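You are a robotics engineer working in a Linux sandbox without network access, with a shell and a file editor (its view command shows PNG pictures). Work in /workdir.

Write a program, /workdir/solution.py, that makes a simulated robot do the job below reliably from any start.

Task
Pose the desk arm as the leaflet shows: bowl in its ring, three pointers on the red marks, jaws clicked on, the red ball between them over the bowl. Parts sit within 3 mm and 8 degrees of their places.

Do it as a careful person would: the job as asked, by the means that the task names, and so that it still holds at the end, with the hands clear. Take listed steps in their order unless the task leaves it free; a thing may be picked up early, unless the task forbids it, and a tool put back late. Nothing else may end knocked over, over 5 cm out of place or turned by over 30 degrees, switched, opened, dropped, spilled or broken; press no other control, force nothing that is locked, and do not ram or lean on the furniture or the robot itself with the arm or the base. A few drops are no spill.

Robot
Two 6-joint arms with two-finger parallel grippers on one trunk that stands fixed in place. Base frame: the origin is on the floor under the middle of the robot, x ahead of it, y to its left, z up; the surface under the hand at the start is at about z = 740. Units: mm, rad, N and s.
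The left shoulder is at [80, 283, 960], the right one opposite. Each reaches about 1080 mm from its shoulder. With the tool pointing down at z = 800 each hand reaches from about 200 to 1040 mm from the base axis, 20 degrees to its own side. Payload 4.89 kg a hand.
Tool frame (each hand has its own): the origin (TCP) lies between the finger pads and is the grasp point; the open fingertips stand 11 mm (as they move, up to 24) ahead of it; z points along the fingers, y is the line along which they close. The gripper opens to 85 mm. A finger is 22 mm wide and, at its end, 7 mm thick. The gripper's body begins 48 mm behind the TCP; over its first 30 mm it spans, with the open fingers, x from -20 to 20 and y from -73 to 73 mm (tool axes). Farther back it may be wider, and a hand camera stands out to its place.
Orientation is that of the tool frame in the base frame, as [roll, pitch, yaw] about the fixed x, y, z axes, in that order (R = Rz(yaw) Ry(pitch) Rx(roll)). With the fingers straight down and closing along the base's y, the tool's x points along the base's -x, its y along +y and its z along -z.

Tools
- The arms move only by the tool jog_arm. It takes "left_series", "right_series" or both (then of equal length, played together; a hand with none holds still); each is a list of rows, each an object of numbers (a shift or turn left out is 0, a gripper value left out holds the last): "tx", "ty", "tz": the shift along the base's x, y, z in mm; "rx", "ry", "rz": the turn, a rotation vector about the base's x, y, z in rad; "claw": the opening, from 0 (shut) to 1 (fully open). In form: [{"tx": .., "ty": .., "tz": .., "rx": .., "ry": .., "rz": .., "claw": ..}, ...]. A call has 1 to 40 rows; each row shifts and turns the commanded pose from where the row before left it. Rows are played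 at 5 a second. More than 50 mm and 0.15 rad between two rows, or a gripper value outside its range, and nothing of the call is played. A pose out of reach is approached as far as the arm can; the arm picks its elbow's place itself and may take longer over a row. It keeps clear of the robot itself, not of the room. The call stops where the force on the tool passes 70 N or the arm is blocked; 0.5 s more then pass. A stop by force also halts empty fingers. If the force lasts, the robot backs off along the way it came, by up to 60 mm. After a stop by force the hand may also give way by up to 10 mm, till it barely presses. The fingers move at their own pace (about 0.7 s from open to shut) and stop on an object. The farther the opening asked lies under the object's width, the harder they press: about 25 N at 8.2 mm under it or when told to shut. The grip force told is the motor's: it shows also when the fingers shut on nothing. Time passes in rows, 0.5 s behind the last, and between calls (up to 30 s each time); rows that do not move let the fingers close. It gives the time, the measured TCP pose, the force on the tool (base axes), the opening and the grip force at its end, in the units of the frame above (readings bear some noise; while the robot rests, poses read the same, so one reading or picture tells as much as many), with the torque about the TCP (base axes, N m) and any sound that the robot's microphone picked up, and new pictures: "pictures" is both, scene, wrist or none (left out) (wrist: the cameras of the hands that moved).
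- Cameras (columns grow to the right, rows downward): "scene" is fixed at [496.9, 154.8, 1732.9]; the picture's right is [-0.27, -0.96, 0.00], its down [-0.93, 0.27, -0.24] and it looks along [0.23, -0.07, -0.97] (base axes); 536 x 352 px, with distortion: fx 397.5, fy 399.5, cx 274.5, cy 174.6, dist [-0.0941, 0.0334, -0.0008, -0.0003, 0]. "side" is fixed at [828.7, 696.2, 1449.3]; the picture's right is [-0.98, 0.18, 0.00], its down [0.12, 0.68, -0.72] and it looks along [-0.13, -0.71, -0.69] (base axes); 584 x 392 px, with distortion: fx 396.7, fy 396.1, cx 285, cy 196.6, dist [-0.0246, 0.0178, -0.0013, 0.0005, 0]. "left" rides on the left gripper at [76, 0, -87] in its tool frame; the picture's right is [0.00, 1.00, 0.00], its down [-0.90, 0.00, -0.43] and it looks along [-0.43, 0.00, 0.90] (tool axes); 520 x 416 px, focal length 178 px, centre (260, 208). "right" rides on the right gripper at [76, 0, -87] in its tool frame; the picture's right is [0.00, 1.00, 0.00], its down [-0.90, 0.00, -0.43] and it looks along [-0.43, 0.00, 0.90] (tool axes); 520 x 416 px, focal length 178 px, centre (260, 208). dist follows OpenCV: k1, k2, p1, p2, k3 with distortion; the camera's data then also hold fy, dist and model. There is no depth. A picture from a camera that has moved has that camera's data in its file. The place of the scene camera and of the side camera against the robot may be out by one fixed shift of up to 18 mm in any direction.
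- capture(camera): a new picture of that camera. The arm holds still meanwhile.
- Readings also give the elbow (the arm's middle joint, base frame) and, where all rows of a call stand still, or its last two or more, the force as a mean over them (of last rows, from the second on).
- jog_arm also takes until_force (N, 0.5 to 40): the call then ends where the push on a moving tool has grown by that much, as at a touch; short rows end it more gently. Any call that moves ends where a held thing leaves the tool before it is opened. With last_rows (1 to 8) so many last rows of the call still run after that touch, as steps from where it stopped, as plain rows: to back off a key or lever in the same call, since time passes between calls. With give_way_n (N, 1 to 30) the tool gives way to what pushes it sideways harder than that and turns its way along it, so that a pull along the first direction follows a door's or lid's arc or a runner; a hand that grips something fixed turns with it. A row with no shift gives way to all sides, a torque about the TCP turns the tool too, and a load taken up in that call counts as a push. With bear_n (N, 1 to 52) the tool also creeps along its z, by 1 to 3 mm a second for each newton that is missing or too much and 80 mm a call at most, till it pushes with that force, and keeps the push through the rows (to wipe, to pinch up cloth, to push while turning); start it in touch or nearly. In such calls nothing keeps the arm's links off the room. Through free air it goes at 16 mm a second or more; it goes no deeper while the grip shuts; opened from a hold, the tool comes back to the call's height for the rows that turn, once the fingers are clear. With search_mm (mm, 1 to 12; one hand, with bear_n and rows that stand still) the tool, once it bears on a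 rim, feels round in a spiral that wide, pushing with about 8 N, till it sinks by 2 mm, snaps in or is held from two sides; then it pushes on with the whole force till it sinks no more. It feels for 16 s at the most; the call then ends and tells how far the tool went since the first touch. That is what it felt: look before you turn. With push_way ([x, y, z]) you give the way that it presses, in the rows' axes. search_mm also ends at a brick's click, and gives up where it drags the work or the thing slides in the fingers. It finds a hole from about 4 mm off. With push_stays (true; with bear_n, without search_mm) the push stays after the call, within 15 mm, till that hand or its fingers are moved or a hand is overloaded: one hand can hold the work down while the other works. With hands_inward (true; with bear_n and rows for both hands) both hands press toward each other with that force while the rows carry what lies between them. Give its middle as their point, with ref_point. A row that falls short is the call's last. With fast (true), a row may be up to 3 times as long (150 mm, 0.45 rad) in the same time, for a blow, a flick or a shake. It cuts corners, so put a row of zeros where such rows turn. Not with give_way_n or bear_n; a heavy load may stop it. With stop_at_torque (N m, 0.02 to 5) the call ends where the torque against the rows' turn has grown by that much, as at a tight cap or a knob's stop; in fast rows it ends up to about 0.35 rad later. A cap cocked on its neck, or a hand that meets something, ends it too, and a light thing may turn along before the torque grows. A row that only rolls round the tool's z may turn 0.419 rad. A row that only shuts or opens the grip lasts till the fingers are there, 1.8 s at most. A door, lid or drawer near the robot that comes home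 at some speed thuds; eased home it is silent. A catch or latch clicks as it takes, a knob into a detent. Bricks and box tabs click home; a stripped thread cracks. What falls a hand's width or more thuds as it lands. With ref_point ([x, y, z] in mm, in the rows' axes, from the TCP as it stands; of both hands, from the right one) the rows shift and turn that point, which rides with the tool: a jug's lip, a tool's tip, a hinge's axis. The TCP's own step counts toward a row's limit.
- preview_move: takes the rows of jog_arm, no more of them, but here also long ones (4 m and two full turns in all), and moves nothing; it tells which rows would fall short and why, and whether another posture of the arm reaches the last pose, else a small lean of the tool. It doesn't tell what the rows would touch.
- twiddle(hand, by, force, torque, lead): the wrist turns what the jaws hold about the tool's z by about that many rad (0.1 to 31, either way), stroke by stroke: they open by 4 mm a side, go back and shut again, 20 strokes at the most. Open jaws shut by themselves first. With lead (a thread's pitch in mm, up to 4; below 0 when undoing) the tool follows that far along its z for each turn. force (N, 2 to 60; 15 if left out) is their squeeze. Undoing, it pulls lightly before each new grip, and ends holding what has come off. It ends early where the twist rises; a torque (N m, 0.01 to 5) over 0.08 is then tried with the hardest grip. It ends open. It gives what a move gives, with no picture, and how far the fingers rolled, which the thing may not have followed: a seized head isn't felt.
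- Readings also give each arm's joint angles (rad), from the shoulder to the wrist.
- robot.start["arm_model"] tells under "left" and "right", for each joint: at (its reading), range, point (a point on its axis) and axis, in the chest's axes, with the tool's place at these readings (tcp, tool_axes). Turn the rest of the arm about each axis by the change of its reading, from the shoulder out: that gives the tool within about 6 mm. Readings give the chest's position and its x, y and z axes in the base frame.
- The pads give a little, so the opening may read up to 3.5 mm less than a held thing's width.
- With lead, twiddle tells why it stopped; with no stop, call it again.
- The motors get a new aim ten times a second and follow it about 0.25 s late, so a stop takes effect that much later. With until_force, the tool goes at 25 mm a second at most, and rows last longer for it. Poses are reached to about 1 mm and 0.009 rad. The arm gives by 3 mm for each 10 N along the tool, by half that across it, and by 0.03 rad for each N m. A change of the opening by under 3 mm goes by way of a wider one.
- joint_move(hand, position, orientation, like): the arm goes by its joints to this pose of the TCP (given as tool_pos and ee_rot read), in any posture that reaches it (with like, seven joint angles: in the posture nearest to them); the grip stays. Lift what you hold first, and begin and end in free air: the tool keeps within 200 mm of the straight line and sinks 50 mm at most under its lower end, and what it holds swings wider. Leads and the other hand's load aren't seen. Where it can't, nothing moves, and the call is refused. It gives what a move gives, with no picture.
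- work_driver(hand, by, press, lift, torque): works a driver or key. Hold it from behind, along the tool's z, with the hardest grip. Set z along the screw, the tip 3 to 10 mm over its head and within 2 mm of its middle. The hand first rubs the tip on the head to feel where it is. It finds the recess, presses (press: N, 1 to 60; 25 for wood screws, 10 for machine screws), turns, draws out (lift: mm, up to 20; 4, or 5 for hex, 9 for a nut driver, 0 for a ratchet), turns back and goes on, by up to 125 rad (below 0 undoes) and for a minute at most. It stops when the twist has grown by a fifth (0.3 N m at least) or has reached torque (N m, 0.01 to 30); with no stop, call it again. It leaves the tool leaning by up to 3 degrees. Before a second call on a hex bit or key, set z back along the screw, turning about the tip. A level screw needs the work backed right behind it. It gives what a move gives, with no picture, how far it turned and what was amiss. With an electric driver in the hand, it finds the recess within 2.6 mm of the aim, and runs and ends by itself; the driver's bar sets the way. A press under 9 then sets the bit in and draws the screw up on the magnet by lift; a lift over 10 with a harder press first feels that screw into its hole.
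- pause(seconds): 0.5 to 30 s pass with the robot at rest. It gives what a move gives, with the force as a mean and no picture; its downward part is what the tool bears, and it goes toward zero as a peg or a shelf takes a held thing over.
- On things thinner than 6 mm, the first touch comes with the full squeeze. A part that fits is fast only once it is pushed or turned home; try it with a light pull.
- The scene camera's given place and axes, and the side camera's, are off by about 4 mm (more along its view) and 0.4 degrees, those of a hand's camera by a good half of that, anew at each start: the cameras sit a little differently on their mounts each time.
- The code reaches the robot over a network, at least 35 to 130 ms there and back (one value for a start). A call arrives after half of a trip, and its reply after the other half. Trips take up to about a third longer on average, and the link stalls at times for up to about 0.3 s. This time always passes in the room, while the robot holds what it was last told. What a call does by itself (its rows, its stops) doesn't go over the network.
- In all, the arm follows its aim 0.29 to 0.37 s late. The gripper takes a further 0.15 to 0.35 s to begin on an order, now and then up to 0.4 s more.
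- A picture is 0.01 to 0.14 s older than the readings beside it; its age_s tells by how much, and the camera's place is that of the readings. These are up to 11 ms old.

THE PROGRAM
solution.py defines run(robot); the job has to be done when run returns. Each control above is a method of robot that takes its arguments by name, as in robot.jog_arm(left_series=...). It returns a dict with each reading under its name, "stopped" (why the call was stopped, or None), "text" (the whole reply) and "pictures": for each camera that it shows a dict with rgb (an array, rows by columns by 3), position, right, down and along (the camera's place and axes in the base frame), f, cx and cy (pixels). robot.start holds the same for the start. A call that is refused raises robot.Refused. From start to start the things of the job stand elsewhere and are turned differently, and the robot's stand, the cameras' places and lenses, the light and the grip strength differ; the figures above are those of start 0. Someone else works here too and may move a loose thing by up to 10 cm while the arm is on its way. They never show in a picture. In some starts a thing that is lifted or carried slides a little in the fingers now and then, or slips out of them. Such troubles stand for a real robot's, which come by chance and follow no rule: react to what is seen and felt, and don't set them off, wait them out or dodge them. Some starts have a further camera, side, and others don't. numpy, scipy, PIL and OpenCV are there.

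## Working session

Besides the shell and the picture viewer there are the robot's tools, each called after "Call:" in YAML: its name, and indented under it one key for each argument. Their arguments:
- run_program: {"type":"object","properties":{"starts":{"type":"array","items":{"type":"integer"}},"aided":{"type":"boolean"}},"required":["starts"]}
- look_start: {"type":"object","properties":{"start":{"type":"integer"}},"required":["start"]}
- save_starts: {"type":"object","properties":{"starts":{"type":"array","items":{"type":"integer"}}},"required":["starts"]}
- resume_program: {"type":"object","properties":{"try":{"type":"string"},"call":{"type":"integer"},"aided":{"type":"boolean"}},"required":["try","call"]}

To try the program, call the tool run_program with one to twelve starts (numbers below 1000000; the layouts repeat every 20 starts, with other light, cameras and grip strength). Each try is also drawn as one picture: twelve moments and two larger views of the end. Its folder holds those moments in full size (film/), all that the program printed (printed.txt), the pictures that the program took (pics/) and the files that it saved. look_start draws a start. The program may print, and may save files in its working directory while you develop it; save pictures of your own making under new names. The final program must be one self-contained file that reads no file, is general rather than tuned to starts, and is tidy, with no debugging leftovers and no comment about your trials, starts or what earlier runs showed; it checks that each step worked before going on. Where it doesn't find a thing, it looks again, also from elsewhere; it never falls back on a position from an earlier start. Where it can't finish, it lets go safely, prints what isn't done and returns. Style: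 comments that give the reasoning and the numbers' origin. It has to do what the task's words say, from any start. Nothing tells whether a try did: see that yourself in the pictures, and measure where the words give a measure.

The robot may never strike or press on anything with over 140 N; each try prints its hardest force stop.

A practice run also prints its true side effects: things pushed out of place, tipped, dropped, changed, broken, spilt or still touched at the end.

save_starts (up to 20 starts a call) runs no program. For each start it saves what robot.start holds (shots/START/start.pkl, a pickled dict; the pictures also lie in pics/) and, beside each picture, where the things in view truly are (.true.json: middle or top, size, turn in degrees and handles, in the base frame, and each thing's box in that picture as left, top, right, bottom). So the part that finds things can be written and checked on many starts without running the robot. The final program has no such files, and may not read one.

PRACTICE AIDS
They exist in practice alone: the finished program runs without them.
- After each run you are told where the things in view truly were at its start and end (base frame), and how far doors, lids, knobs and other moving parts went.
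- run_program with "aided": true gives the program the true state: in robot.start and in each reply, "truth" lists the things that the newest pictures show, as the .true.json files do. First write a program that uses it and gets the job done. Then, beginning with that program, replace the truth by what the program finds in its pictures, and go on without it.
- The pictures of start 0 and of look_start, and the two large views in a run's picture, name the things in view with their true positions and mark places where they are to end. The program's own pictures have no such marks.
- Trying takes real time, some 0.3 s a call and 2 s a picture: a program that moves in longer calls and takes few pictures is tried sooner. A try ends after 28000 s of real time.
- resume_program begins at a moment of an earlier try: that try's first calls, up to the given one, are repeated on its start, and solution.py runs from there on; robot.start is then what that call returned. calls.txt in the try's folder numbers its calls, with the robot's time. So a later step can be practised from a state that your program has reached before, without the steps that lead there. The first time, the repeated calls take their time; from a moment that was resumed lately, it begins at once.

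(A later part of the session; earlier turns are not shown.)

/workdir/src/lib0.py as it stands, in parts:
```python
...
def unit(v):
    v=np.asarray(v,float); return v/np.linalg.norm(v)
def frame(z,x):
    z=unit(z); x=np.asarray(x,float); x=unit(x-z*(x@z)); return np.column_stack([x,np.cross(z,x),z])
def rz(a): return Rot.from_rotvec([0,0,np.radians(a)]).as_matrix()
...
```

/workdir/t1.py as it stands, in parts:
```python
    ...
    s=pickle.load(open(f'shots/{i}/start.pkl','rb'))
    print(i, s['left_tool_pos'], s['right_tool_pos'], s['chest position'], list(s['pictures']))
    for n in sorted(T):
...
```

View /workdir/v/m.png

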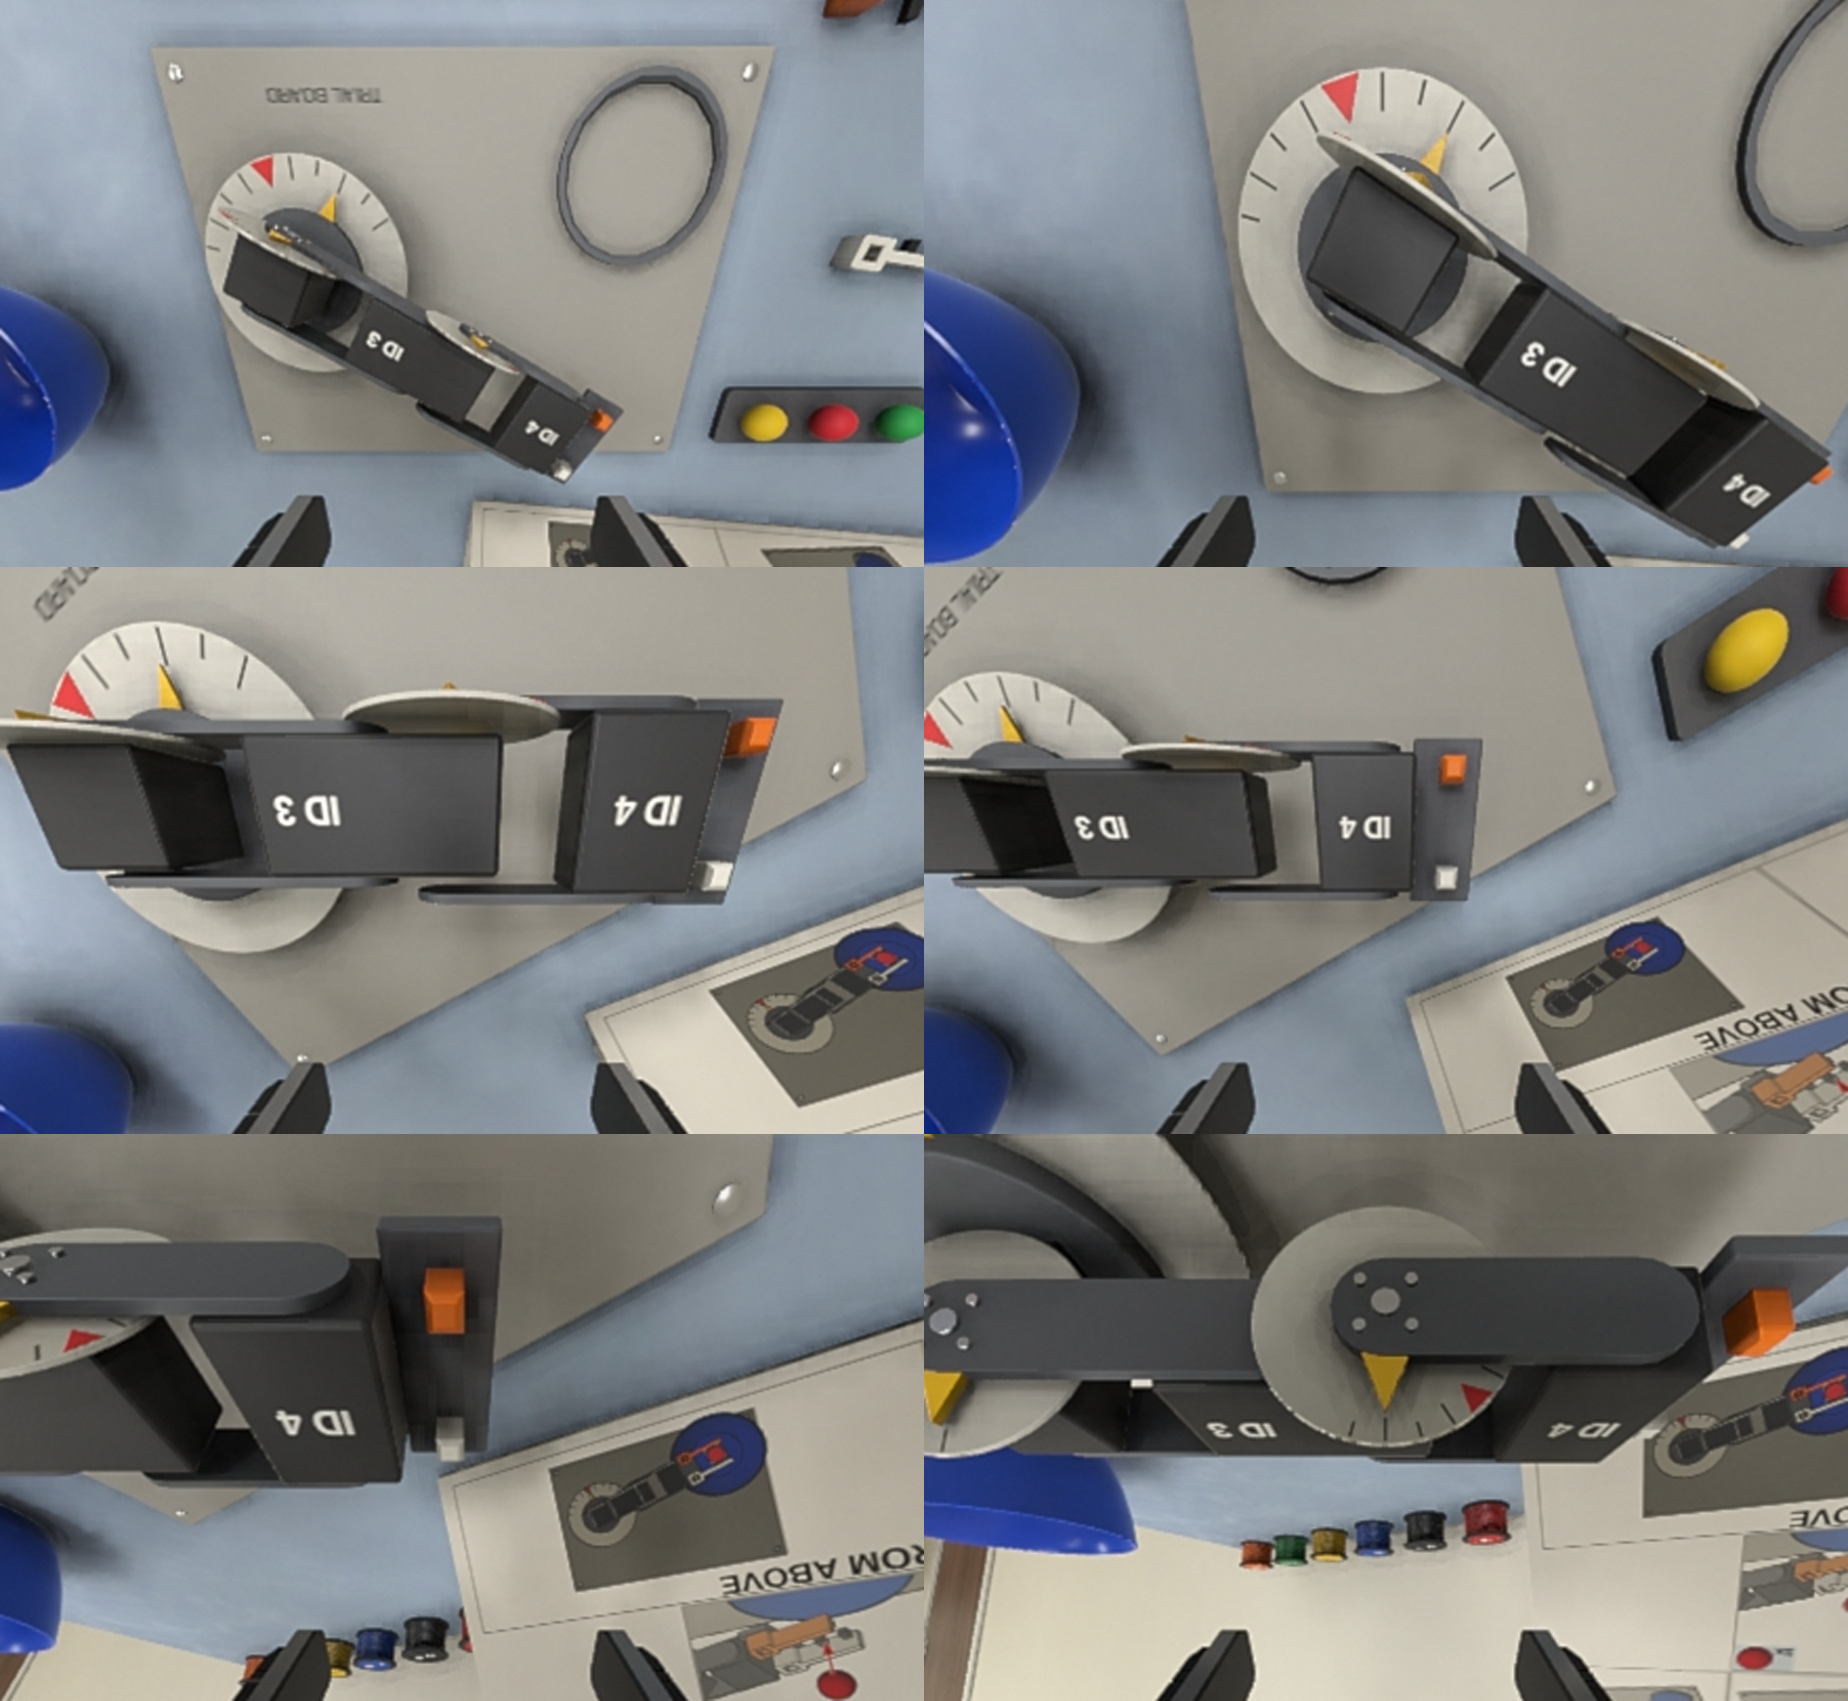

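View /workdir/v/m2.png

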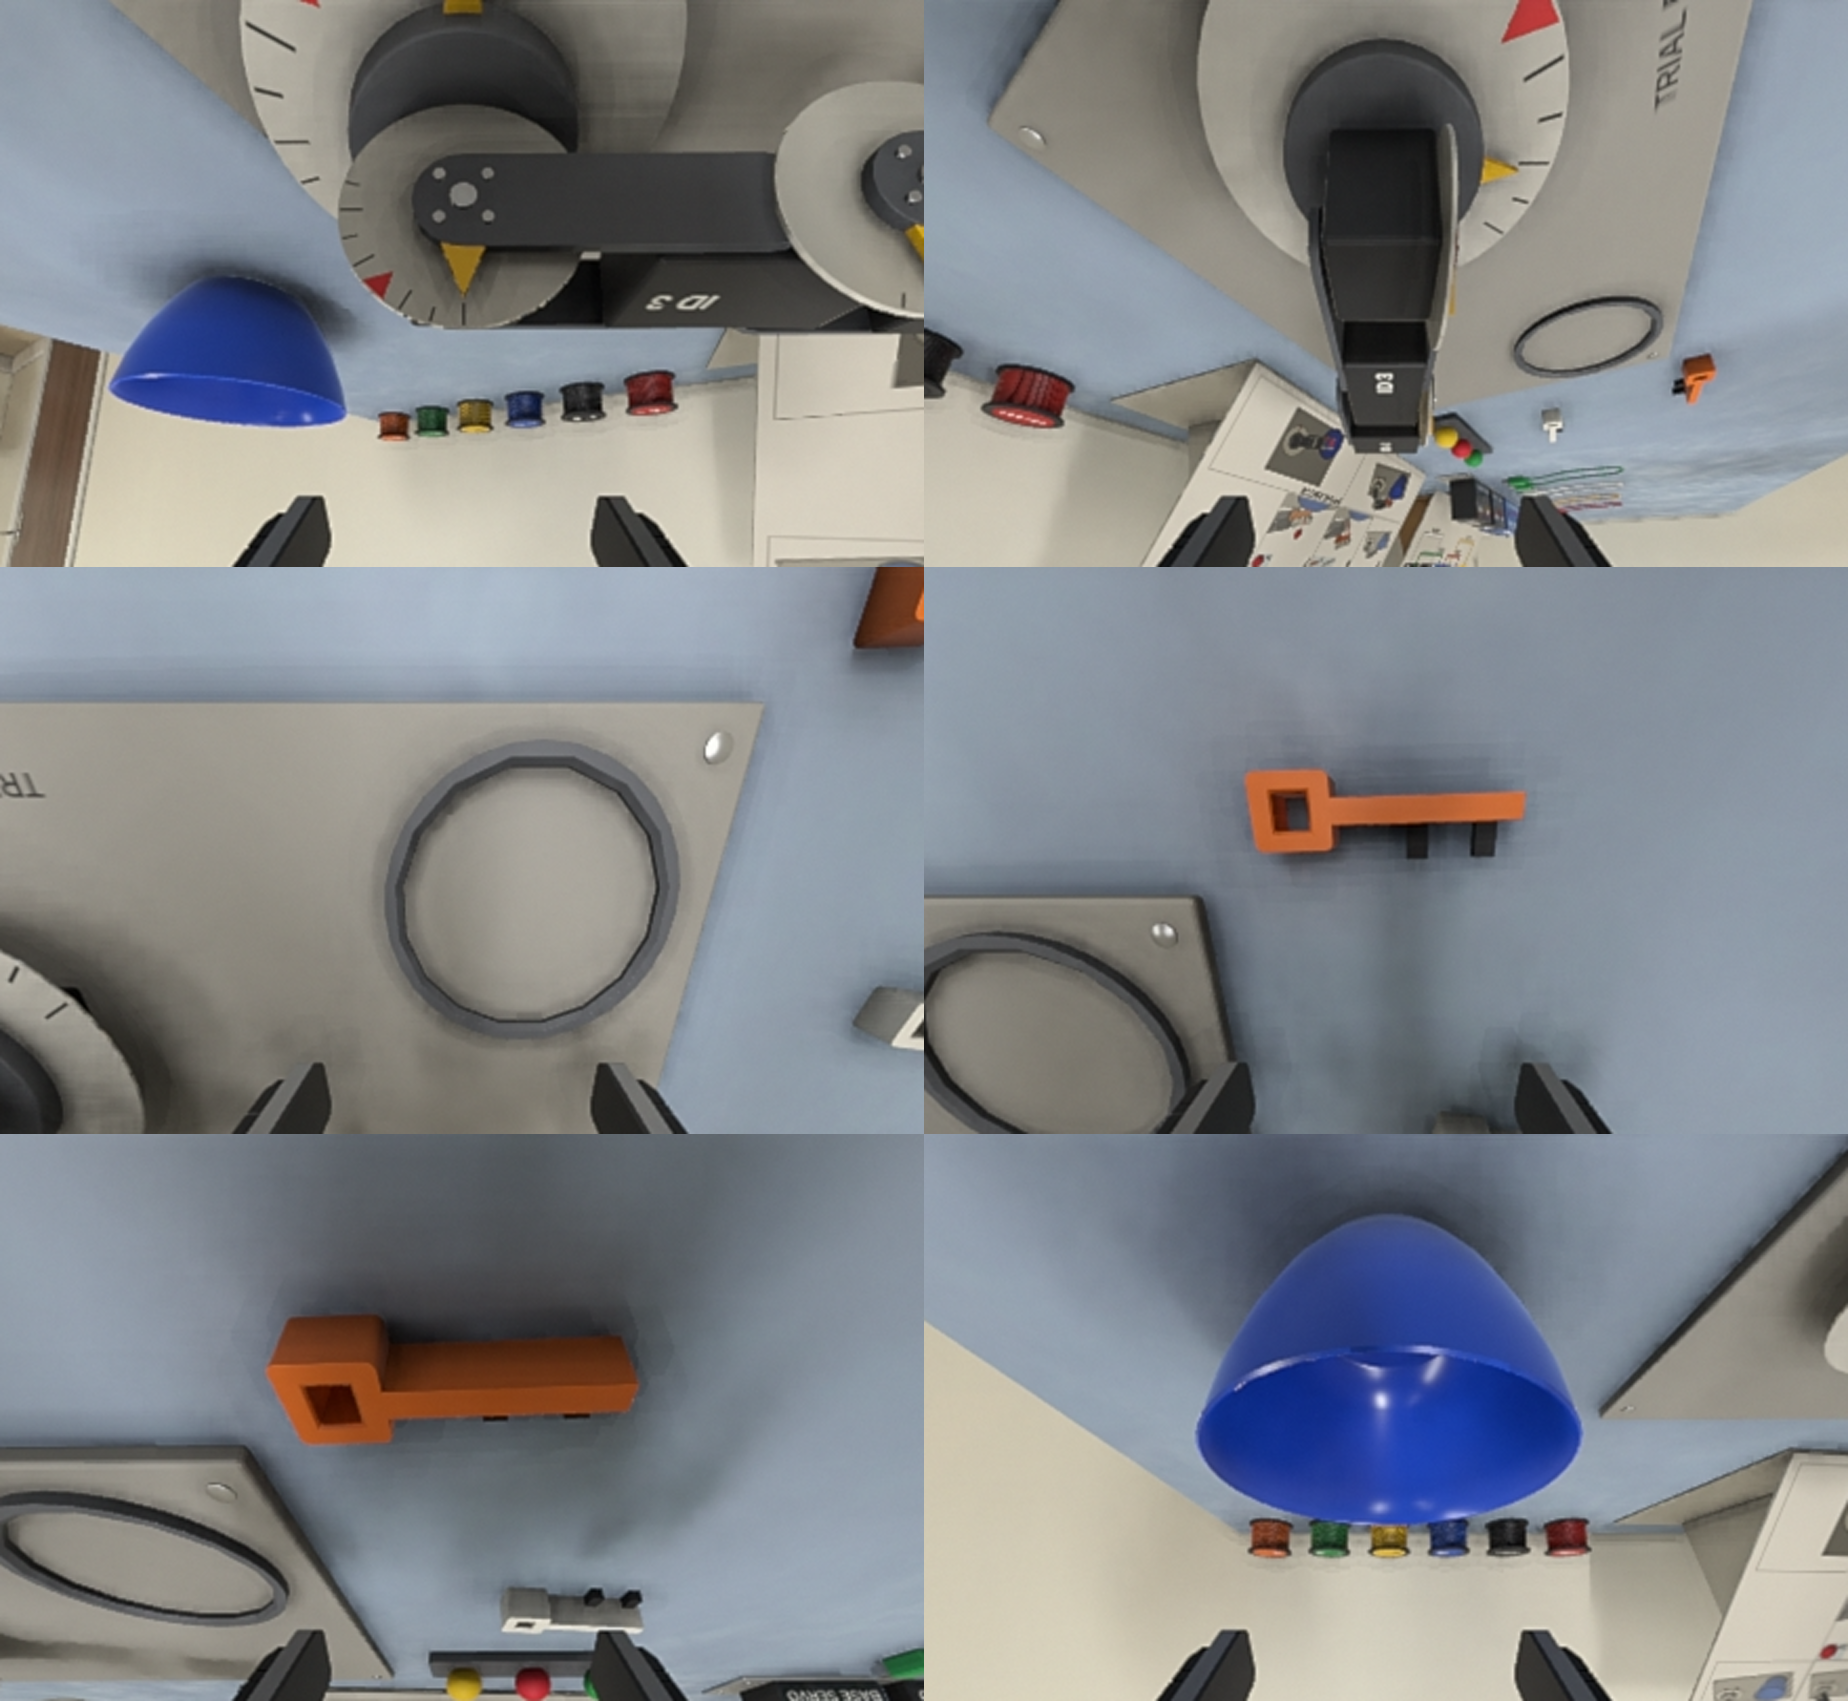

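```bash
cd /workdir; cat > vt.py <<'E'
import pickle,cv2,numpy as np
np.set_printoptions(precision=2,suppress=True,linewidth=160)
def load(f): return pickle.load(open(f,'rb'))
def proj(pic,P):
    d=np.asarray(P,float)-pic['position']; z=d@pic['along']
    return np.stack([pic['cx']+pic['f']*(d@pic['right'])/z,pic['cy']+pic['f']*(d@pic['down'])/z],-1)
def ray(pic,u,v):
    d=pic['along']+pic['right']*(u-pic['cx'])/pic['f']+pic['down']*(v-pic['cy'])/pic['f']; return d/np.linalg.norm(d)
def tri(obs):
    A=np.zeros((3,3));b=np.zeros(3)
    for pic,u,v in obs:
        d=ray(pic,u,v);M=np.eye(3)-np.outer(d,d);A+=M;b+=M@pic['position']
    P=np.linalg.solve(A,b); return P,[np.linalg.norm(proj(p,P)-[u,v]) for p,u,v in obs]
def rect(pic,o,ex,ey,xr,yr,s=6,grid=10,off=0.5):
    xs=np.arange(xr[0],xr[1],1/s); ys=np.arange(yr[1],yr[0],-1/s)
    X,Y=np.meshgrid(xs,ys); P=np.asarray(o,float)+X[...,None]*np.asarray(ex)+Y[...,None]*np.asarray(ey)
    uv=(proj(pic,P)-off).astype(np.float32)
    im=cv2.remap(np.ascontiguousarray(pic['rgb'][...,::-1]),uv[...,0],uv[...,1],cv2.INTER_CUBIC)
    im=(255*(im/255.)**0.7).astype(np.uint8)
    if grid:
        ov=im.copy()
        for x in range(int(np.ceil(xr[0]/grid))*grid,int(xr[1]),grid):
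            c=int(round((x-xr[0])*s)); cv2.line(ov,(c,0),(c,im.shape[0]),(0,255,0),1); cv2.putText(im,str(x),(c+2,12),0,.4,(255,0,255),1);cv2.putText(ov,str(x),(c+2,12),0,.4,(255,0,255),1)
        for y in range(int(np.ceil(yr[0]/grid))*grid,int(yr[1]),grid):
            r=int(round((yr[1]-y)*s)); cv2.line(ov,(0,r),(im.shape[1],r),(0,255,0),1); cv2.putText(im,str(y),(2,r-2),0,.4,(255,0,255),1);cv2.putText(ov,str(y),(2,r-2),0,.4,(255,0,255),1)
        im=cv2.addWeighted(im,.7,ov,.3,0)
    return im
E
cat > t2.py <<'E'
from vt import *
D='runs/004_start7/'
A={k:load(D+k+'.pkl') for k in 'a0 a1 a2 a3 a4 a5 a6 a7 ring j0 j1 w0 w1 j3 b0'.split()}
def m(k,x,y,col,row): return (A[k],40+(x-924*col)/2.1,(y-567*row)/2.1)
o=np.array([665,-5,740.]); a=np.array([.5,.866,0]); l=np.array([-.866,.5,0]); F=np.array([a,l,[0,0,1]])
def show(n,obs):
    P,e=tri(obs); print(n,F@(P-o),P-o,np.array(e))
show('orange post top',[m('a0',603,420,0,0),m('a3',1452,766,1,1),m('a4',445,1317,0,2),m('a2',760,730,0,1)])
show('white post top',[m('a0',563,469,0,0),m('a3',1446,877,1,1),m('a4',451,1446,0,2),m('a2',718,875,0,1)])
show('ledge c1',[m('a0',622,411,0,0),m('a3',1482,740,1,1),m('a4',501,1232,0,2),m('a2',782,700,0,1)])
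show('ledge c2',[m('a0',565,482,0,0),m('a3',1467,900,1,1),m('a4',487,1451,0,2),m('a2',724,904,0,1)])
show('ledge c3',[m('a0',588,391,0,0),m('a3',1414,740,1,1),m('a4',380,1232,0,2)])
show('id4 top',[m('a3',1314,755,1,1),m('a4',195,1322,0,2),m('a2',596,713,0,1)])
show('id4 top',[m('a3',1414,755,1,1),m('a4',383,1322,0,2),m('a2',729,713,0,1)])
show('id4 top',[m('a3',1322,888,1,1),m('a4',283,1482,0,2),m('a2',574,890,0,1)])
show('id4 top',[m('a3',1409,888,1,1),m('a4',401,1482,0,2),m('a2',688,890,0,1)])
show('id3 top',[m('a3',1245,772,1,1),m('a2',501,738,0,1),m('a1',1707,394,1,0)])
show('id3 top',[m('a3',1257,876,1,1),m('a2',497,873,0,1),m('a1',1630,475,1,0)])
show('id3 top',[m('a3',1046,772,1,1),m('a2',244,738,0,1),m('a1',1540,288,1,0)])
show('id3 top',[m('a3',1086,876,1,1),m('a2',274,873,0,1),m('a1',1481,382,1,0)])
show('id2 top',[m('a2',134,747,0,1),m('a1',1457,237,1,0)])
show('id2 top',[m('a2',166,868,0,1),m('a1',1407,331,1,0)])
show('id2 top',[m('a2',10,747,0,1),m('a1',1353,169,1,0)])
show('pointer0 tip',[m('a0',335,195,0,0),m('a1',1448,132,1,0),m('a2',163,664,0,1),m('a7',1519,170,1,0)])
show('mark0 tip',[m('a0',270,187,0,0),m('a1',1351,122,1,0),m('a2',92,716,0,1),m('a7',1501,41,1,0)])
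show('elbow hub',[m('a5',1385,1300,1,2),m('a6',925,183,0,0),m('a4',14,1266,0,2)])
show('shoulder hub',[m('a5',943,1321,1,2),m('a6',463,194,0,0)])
show('elbow mark',[m('a5',1462,1385,1,2),m('a4',73,1329,0,2)])
show('screw++',[m('a0',657,439,0,0),m('a2',839,768,0,1),m('a3',1591,786,1,1),m('a4',725,1197,0,2)])
show('screw+-',[m('a0',266,439,0,0),m('a1',1280,477,1,0),m('a3',1161,1038,1,1)])
show('screw-+',[m('a0',750,72,0,0),m('ring',718,747,0,1),m('j0',1164,933,1,1)])
show('corner++',[m('a0',668,450,0,0),m('a2',865,778,0,1),m('a3',1616,796,1,1),m('a4',766,1212,0,2)])
show('corner+-',[m('a0',257,450,0,0),m('a1',1267,490,1,0),m('a3',1163,1054,1,1)])
show('corner-+',[m('a0',775,47,0,0),m('ring',764,703,0,1),m('j0',1200,898,1,1)])
show('jaw c',[m('j0',1524,791,1,1),m('j1',637,1384,0,2)])
show('jaw hole',[m('j0',1268,790,1,1),m('j1',303,1385,0,2)])
cv2.imwrite('v/m.png',np.vstack([rect(A['a0'],[665,-5,748],[0,1,0],[-1,0,0],(-80,240),(-130,130),4),]))
cv2.imwrite('v/m2.png',np.vstack([rect(A['j0'],[536,304,756],[0,1,0],[-1,0,0],(-50,50),(-20,20),14,5),rect(A['j1'],[536,304,756],[0,1,0],[-1,0,0],(-50,50),(-20,20),14,5)]))
E
python3 t2.py
```

```text
orange post top [185.74  20.41  75.24] [ 75.19 171.06  75.24] [1.33 0.42 3.43 1.22]
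white post top [186.57 -17.75  72.73] [108.66 152.7   72.73] [1.1  0.5  0.56 1.5 ]
ledge c1 [197.77  29.84  63.63] [ 73.05 186.2   63.63] [0.54 0.33 1.23 0.73]
ledge c2 [198.36 -28.62  63.18] [123.97 157.48  63.18] [1.03 0.64 0.45 1.15]
ledge c3 [172.66  29.57  62.52] [ 60.73 164.31  62.52] [0.29 0.79 1.91]
id4 top [137.7   22.4   83.18] [ 49.45 130.46  83.18] [0.22 0.86 0.52]
id4 top [172.78  22.39  81.95] [ 67.   160.83  81.95] [2.02 4.7  1.26]
id4 top [137.33 -20.97  84.52] [ 86.83 108.45  84.52] [0.31 0.17 0.3 ]
id4 top [171.52 -20.92  84.71] [103.89 138.08  84.71] [1.11 0.99 0.64]
id3 top [113.54  17.74  83.32] [ 41.41 107.2   83.32] [0.57 1.05 1.41]
id3 top [113.39 -16.36  84.91] [70.87 90.02 84.91] [0.26 0.53 0.36]
id3 top [45.15 17.12 81.94] [ 7.75 47.66 81.94] [0.94 0.84 1.22]
id3 top [ 46.78 -16.24  82.42] [37.46 32.39 82.42] [0.74 0.69 0.92]
id2 top [16.03 15.22 82.39] [-5.16 21.49 82.39] [0.26 0.22]
id2 top [ 16.84 -14.08  85.83] [20.62  7.54 85.83] [1.15 1.06]
id2 top [-16.48  14.82  82.7 ] [-21.08  -6.87  82.7 ] [1.02 0.88]
pointer0 tip [ 0.31 46.14 35.1 ] [-39.81  23.34  35.1 ] [0.47 0.5  0.76 0.38]
mark0 tip [-31.67  31.78  32.7 ] [-43.36 -11.54  32.7 ] [0.46 0.91 1.29 1.84]
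elbow hub [100.16  26.58  71.04] [ 27.06 100.04  71.04] [2.7  3.35 0.57]
shoulder hub [ 0.21 21.94 70.39] [-18.9   11.15  70.39] [0.11 0.06]
elbow mark [116.99  23.14  87.27] [ 38.46 112.89  87.27] [0.03 0.05]
screw++ [268.52  19.39   9.53] [117.47 242.24   9.53] [0.24 0.61 0.11 0.33]
screw+- [   5.72 -133.12    8.21] [118.15 -61.61   8.21] [0.2  0.55 0.43]
screw-+ [161.04 205.93   9.86] [-97.82 242.44   9.86] [0.29 0.48 0.08]
corner++ [284.4   15.59   6.99] [128.7  254.09   6.99] [0.36 0.49 0.7  0.42]
corner+- [   2.34 -147.37    6.34] [128.8  -71.66   6.34] [0.38 0.42 0.4 ]
corner-+ [165.75 220.68   7.1 ] [-108.24  253.89    7.1 ] [0.8  0.51 1.13]
jaw c [229.66 288.23  17.32] [-134.78  343.02   17.32] [0.29 0.39]
jaw hole [175.88 257.34  16.88] [-134.92  280.99   16.88] [0.5  0.65]
```

View /workdir/v/m.png

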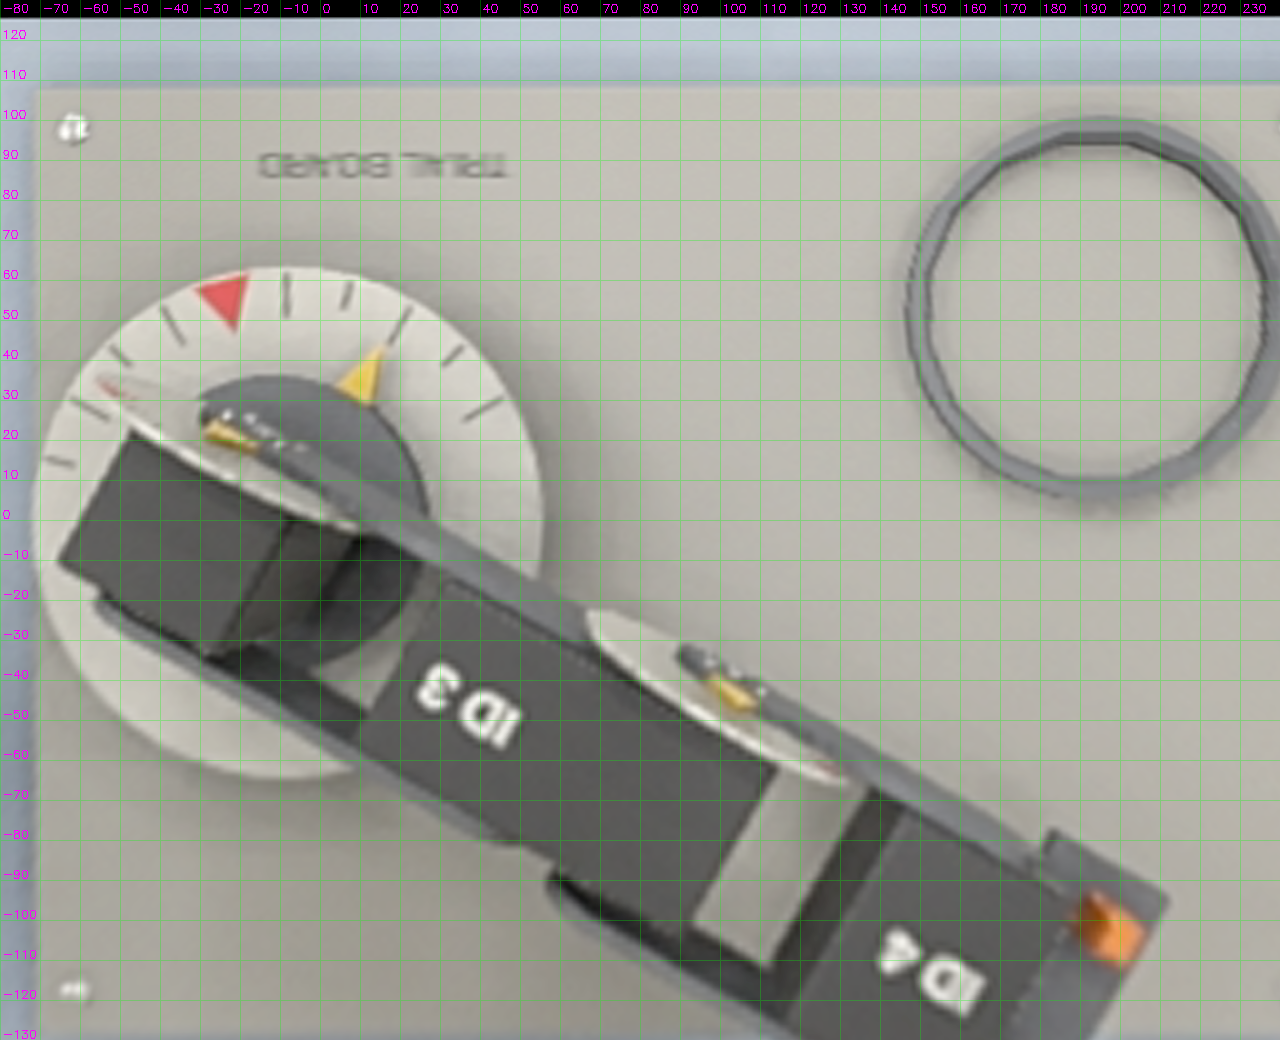

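View /workdir/v/m2.png

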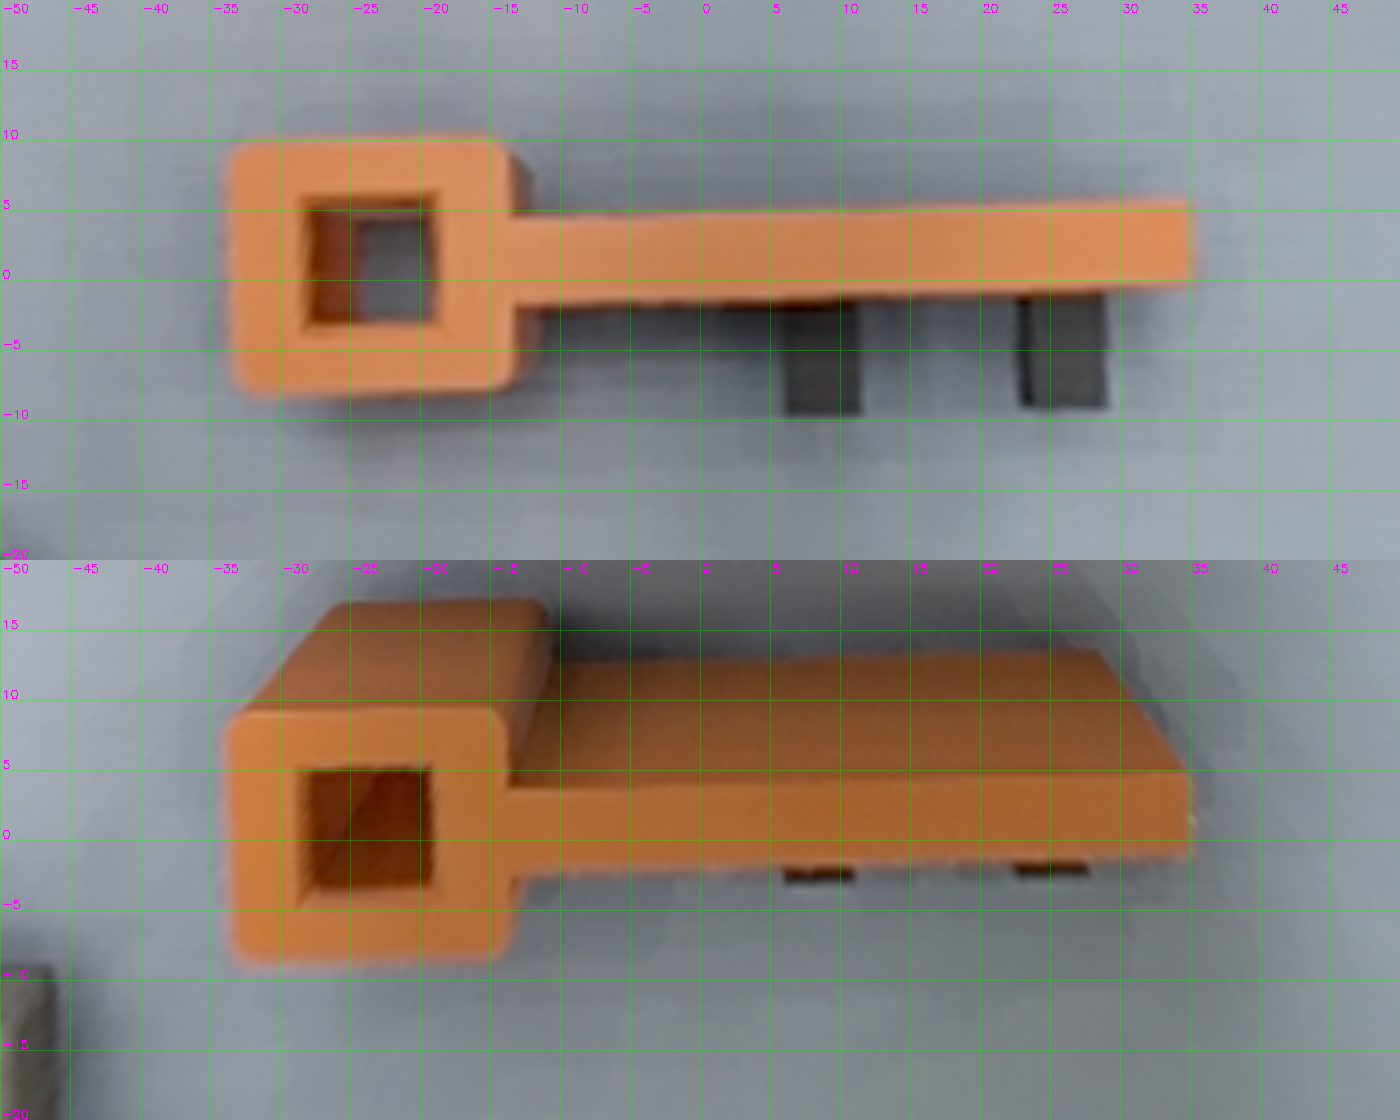

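```bash
cd /workdir; cat > t3.py <<'E'
from vt import *
D='runs/004_start7/'
for k in ['w1','a6','w0']:
    p=load(D+k+'.pkl'); im=p['rgb'].astype(float)
    m=((im[...,2]>1.6*im[...,0]+10)&(im[...,2]>1.5*im[...,1])).astype(np.uint8)
    m=cv2.morphologyEx(m,cv2.MORPH_CLOSE,np.ones((3,3),np.uint8))
    cs,_=cv2.findContours(m,cv2.RETR_EXTERNAL,cv2.CHAIN_APPROX_NONE); c=max(cs,key=cv2.contourArea); m[:]=0; cv2.fillPoly(m,[cv2.convexHull(c)],1)
    t=np.linspace(0,6.283,90); out=[]
    for z in list(range(740,760,3))+list(range(760,822,5)):
        best=0
        for r in np.arange(20,75,.5):
            uv=proj(p,np.c_[720+r*np.cos(t),-208+r*np.sin(t),np.full_like(t,z)]).astype(int).clip(0,415)
            if m[uv[:,1],uv[:,0]].mean()>.93: best=r
        out.append((z-740,float(best)))
    print(k,out)
A=load(D+'ring.pkl')
cv2.imwrite('v/m.png',np.hstack([rect(A,[665-51.8,-5+193.2,753],[0,1,0],[-1,0,0],(-60,60),(-60,60),6),rect(load(D+'w0.pkl'),[720,-208,817],[0,1,0],[-1,0,0],(-80,80),(-80,80),4.5)]))
E
python3 t3.py
cat > ik.py <<'E'
import numpy as np,pickle
from scipy.spatial.transform import Rotation as Rot
from scipy.optimize import least_squares
M=pickle.load(open('/workdir/shots/0/start.pkl','rb'))['arm_model']
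def fk(side,q,full=False):
    m=M[side]; R=np.eye(3); t=np.zeros(3); pts=[]
    for i in range(7):
        ax=np.array(m['axis'][i]); p=np.array(m['point'][i]); pts.append(R@p+t+[0,0,960])
        Ri=Rot.from_rotvec(ax*(q[i]-m['at'][i])).as_matrix()
        t=t+R@(p-Ri@p); R=R@Ri
    P=R@np.array(m['tcp'])+t+[0,0,960]; T=R@np.array(m['tool_axes']).T
    return (P,T,pts) if full else (P,T)
def ik(side,P,T,q0=None):
    q0=np.array(M[side]['at'] if q0 is None else q0,float)
    def f(q):
        p,R=fk(side,q); return np.r_[p-P,300*Rot.from_matrix(R@T.T).as_rotvec()]
    lo,hi=np.array(M[side]['range']).T; lo=lo.copy();hi=hi.copy(); lo[2]=-1e-3;hi[2]=1e-3
    r=least_squares(f,np.clip(q0,lo+1e-4,hi-1e-4),bounds=(lo,hi)); return r.x,np.linalg.norm(r.fun)
E
cat > t4.py <<'E'
from ik import *
exec(open('src/lib0.py').read())
def Ra(ax,d): return Rot.from_rotvec(unit(ax)*np.radians(d)).as_matrix()
for px,py in [(815,-55),(815,-205),(615,-155),(665,-5),(715,-5),(815,45),(865,-55)]:
  for side,cam in (('right',-1),('right',1)):
   for tilt in (0,15,30):
    a=np.array([.5,.866,0]); l=np.array([-.866,.5,0]); S=np.array([px,py,810.])
    T=Ra(-l,tilt)@frame([0,0,-1],cam*a); G=S+a*152
    out=[]; q=None
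    for nm,(P_,T_) in dict(hover=(G-T[:,2]*50,T),grip=(G,T),up=(S+Ra(-l,45)@(G-S),Ra(-l,45)@T),bent=(S+Ra(-l,45)@a*100+a*52,T),end=(S+rz(45)@(Ra(-l,45)@a*100+a*52),rz(45)@T)).items():
        q,e=ik(side,P_,T_,q); out.append(f'{nm} e{e:.0f} el{q[3]:.2f} w2 {q[5]:.2f} w3 {q[6]:.1f}')
    if cam==-1: print(px,py,side,cam,tilt,' | '.join(out))
E
python3 t4.py
```

```text
w1 [(0, 33.0), (3, 35.0), (6, 37.5), (9, 39.5), (12, 42.0), (15, 44.0), (18, 46.0), (20, 46.5), (25, 49.5), (30, 52.0), (35, 54.5), (40, 56.5), (45, 58.0), (50, 60.0), (55, 61.5), (60, 63.0), (65, 64.5), (70, 65.5), (75, 66.5), (80, 58.5)]
a6 [(0, 30.0), (3, 33.5), (6, 36.5), (9, 39.0), (12, 41.0), (15, 43.5), (18, 45.0), (20, 46.0), (25, 48.5), (30, 51.5), (35, 53.5), (40, 55.5), (45, 57.5), (50, 59.5), (55, 61.0), (60, 62.5), (65, 63.5), (70, 65.0), (75, 65.5), (80, 41.0)]
w0 [(0, 74.5), (3, 74.5), (6, 74.5), (9, 74.5), (12, 74.5), (15, 74.5), (18, 74.5), (20, 74.5), (25, 74.5), (30, 74.5), (35, 74.5), (40, 74.5), (45, 74.5), (50, 74.5), (55, 74.5), (60, 74.5), (65, 72.0), (70, 69.5), (75, 67.0), (80, 64.5)]
815 -55 right -1 0 hover e42 el0.15 w2 1.56 w3 -0.7 | grip e36 el0.10 w2 1.56 w3 -0.7 | up e0 el1.10 w2 1.03 w3 -0.6 | bent e27 el0.19 w2 1.56 w3 -0.7 | end e0 el0.63 w2 1.57 w3 -1.4
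815 -55 right -1 15 hover e4 el0.43 w2 1.40 w3 -0.7 | grip e3 el0.35 w2 1.40 w3 -0.7 | up e0 el1.18 w2 0.86 w3 -0.5 | bent e1 el0.51 w2 1.40 w3 -0.7 | end e0 el0.77 w2 1.31 w3 -1.5
815 -55 right -1 30 hover e0 el0.86 w2 1.22 w3 -0.7 | grip e0 el0.74 w2 1.23 w3 -0.7 | up e0 el1.13 w2 0.73 w3 -0.3 | bent e0 el0.86 w2 1.22 w3 -0.7 | end e0 el0.88 w2 1.05 w3 -1.5
815 -205 right -1 0 hover e3 el0.43 w2 1.57 w3 -0.8 | grip e0 el0.46 w2 1.57 w3 -0.8 | up e0 el1.32 w2 0.93 w3 -0.8 | bent e1 el0.58 w2 1.57 w3 -0.8 | end e0 el1.06 w2 1.57 w3 -1.6
815 -205 right -1 15 hover e0 el0.87 w2 1.37 w3 -0.8 | grip e0 el0.84 w2 1.37 w3 -0.8 | up e0 el1.39 w2 0.72 w3 -0.7 | bent e0 el0.92 w2 1.37 w3 -0.9 | end e0 el1.11 w2 1.31 w3 -1.7
815 -205 right -1 30 hover e0 el1.15 w2 1.16 w3 -0.9 | grip e0 el1.07 w2 1.17 w3 -0.8 | up e0 el1.34 w2 0.54 w3 -0.5 | bent e0 el1.14 w2 1.16 w3 -0.9 | end e0 el1.14 w2 1.05 w3 -1.7
615 -155 right -1 0 hover e0 el1.31 w2 1.57 w3 -0.7 | grip e0 el1.34 w2 1.57 w3 -0.7 | up e0 el1.92 w2 0.98 w3 -0.7 | bent e0 el1.39 w2 1.57 w3 -0.7 | end e0 el1.64 w2 1.57 w3 -1.4
615 -155 right -1 15 hover e0 el1.57 w2 1.40 w3 -0.7 | grip e0 el1.55 w2 1.40 w3 -0.7 | up e0 el1.99 w2 0.78 w3 -0.6 | bent e0 el1.60 w2 1.39 w3 -0.7 | end e0 el1.71 w2 1.31 w3 -1.5
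615 -155 right -1 30 hover e0 el1.77 w2 1.20 w3 -0.7 | grip e0 el1.72 w2 1.21 w3 -0.7 | up e0 el1.95 w2 0.62 w3 -0.4 | bent e0 el1.77 w2 1.20 w3 -0.7 | end e0 el1.77 w2 1.05 w3 -1.6
665 -5 right -1 0 hover e0 el0.64 w2 1.57 w3 -0.5 | grip e0 el0.69 w2 1.57 w3 -0.5 | up e0 el1.54 w2 1.11 w3 -0.5 | bent e0 el0.80 w2 1.57 w3 -0.5 | end e0 el1.13 w2 1.57 w3 -1.3
665 -5 right -1 15 hover e0 el1.07 w2 1.43 w3 -0.6 | grip e0 el1.04 w2 1.43 w3 -0.5 | up e0 el1.61 w2 0.96 w3 -0.4 | bent e0 el1.12 w2 1.43 w3 -0.6 | end e0 el1.26 w2 1.32 w3 -1.3
665 -5 right -1 30 hover e0 el1.35 w2 1.27 w3 -0.6 | grip e0 el1.26 w2 1.28 w3 -0.5 | up e0 el1.57 w2 0.85 w3 -0.2 | bent e0 el1.35 w2 1.27 w3 -0.6 | end e0 el1.37 w2 1.05 w3 -1.4
715 -5 right -1 0 hover e7 el0.33 w2 1.57 w3 -0.6 | grip e1 el0.33 w2 1.57 w3 -0.6 | up e0 el1.38 w2 1.09 w3 -0.5 | bent e1 el0.50 w2 1.57 w3 -0.6 | end e0 el0.94 w2 1.57 w3 -1.3
715 -5 right -1 15 hover e0 el0.85 w2 1.42 w3 -0.6 | grip e0 el0.82 w2 1.43 w3 -0.6 | up e0 el1.45 w2 0.94 w3 -0.4 | bent e0 el0.92 w2 1.42 w3 -0.6 | end e0 el1.08 w2 1.31 w3 -1.4
715 -5 right -1 30 hover e0 el1.17 w2 1.26 w3 -0.6 | grip e0 el1.08 w2 1.27 w3 -0.6 | up e0 el1.41 w2 0.83 w3 -0.2 | bent e0 el1.18 w2 1.26 w3 -0.6 | end e0 el1.19 w2 1.05 w3 -1.4
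815 45 right -1 0 hover e84 el0.11 w2 1.54 w3 -0.6 | grip e79 el0.08 w2 1.55 w3 -0.6 | up e0 el0.85 w2 1.10 w3 -0.5 | bent e66 el0.11 w2 1.55 w3 -0.6 | end e15 el0.12 w2 1.57 w3 -1.3
815 45 right -1 15 hover e32 el0.18 w2 1.41 w3 -0.6 | grip e37 el0.11 w2 1.42 w3 -0.6 | up e0 el0.95 w2 0.96 w3 -0.4 | bent e24 el0.21 w2 1.41 w3 -0.6 | end e1 el0.30 w2 1.31 w3 -1.4
815 45 right -1 30 hover e2 el0.50 w2 1.27 w3 -0.6 | grip e6 el0.32 w2 1.27 w3 -0.6 | up e0 el0.90 w2 0.86 w3 -0.2 | bent e1 el0.51 w2 1.26 w3 -0.6 | end e0 el0.55 w2 1.05 w3 -1.4
865 -55 right -1 0 hover e75 el0.13 w2 1.55 w3 -0.7 | grip e70 el0.09 w2 1.55 w3 -0.7 | up e0 el0.86 w2 1.02 w3 -0.7 | bent e58 el0.14 w2 1.55 w3 -0.7 | end e3 el0.16 w2 1.57 w3 -1.4
865 -55 right -1 15 hover e27 el0.20 w2 1.39 w3 -0.7 | grip e30 el0.13 w2 1.39 w3 -0.7 | up e0 el0.96 w2 0.85 w3 -0.5 | bent e20 el0.24 w2 1.39 w3 -0.7 | end e0 el0.41 w2 1.31 w3 -1.5
865 -55 right -1 30 hover e1 el0.54 w2 1.22 w3 -0.7 | grip e4 el0.37 w2 1.22 w3 -0.7 | up e0 el0.89 w2 0.72 w3 -0.3 | bent e1 el0.54 w2 1.21 w3 -0.7 | end e0 el0.57 w2 1.05 w3 -1.6
```

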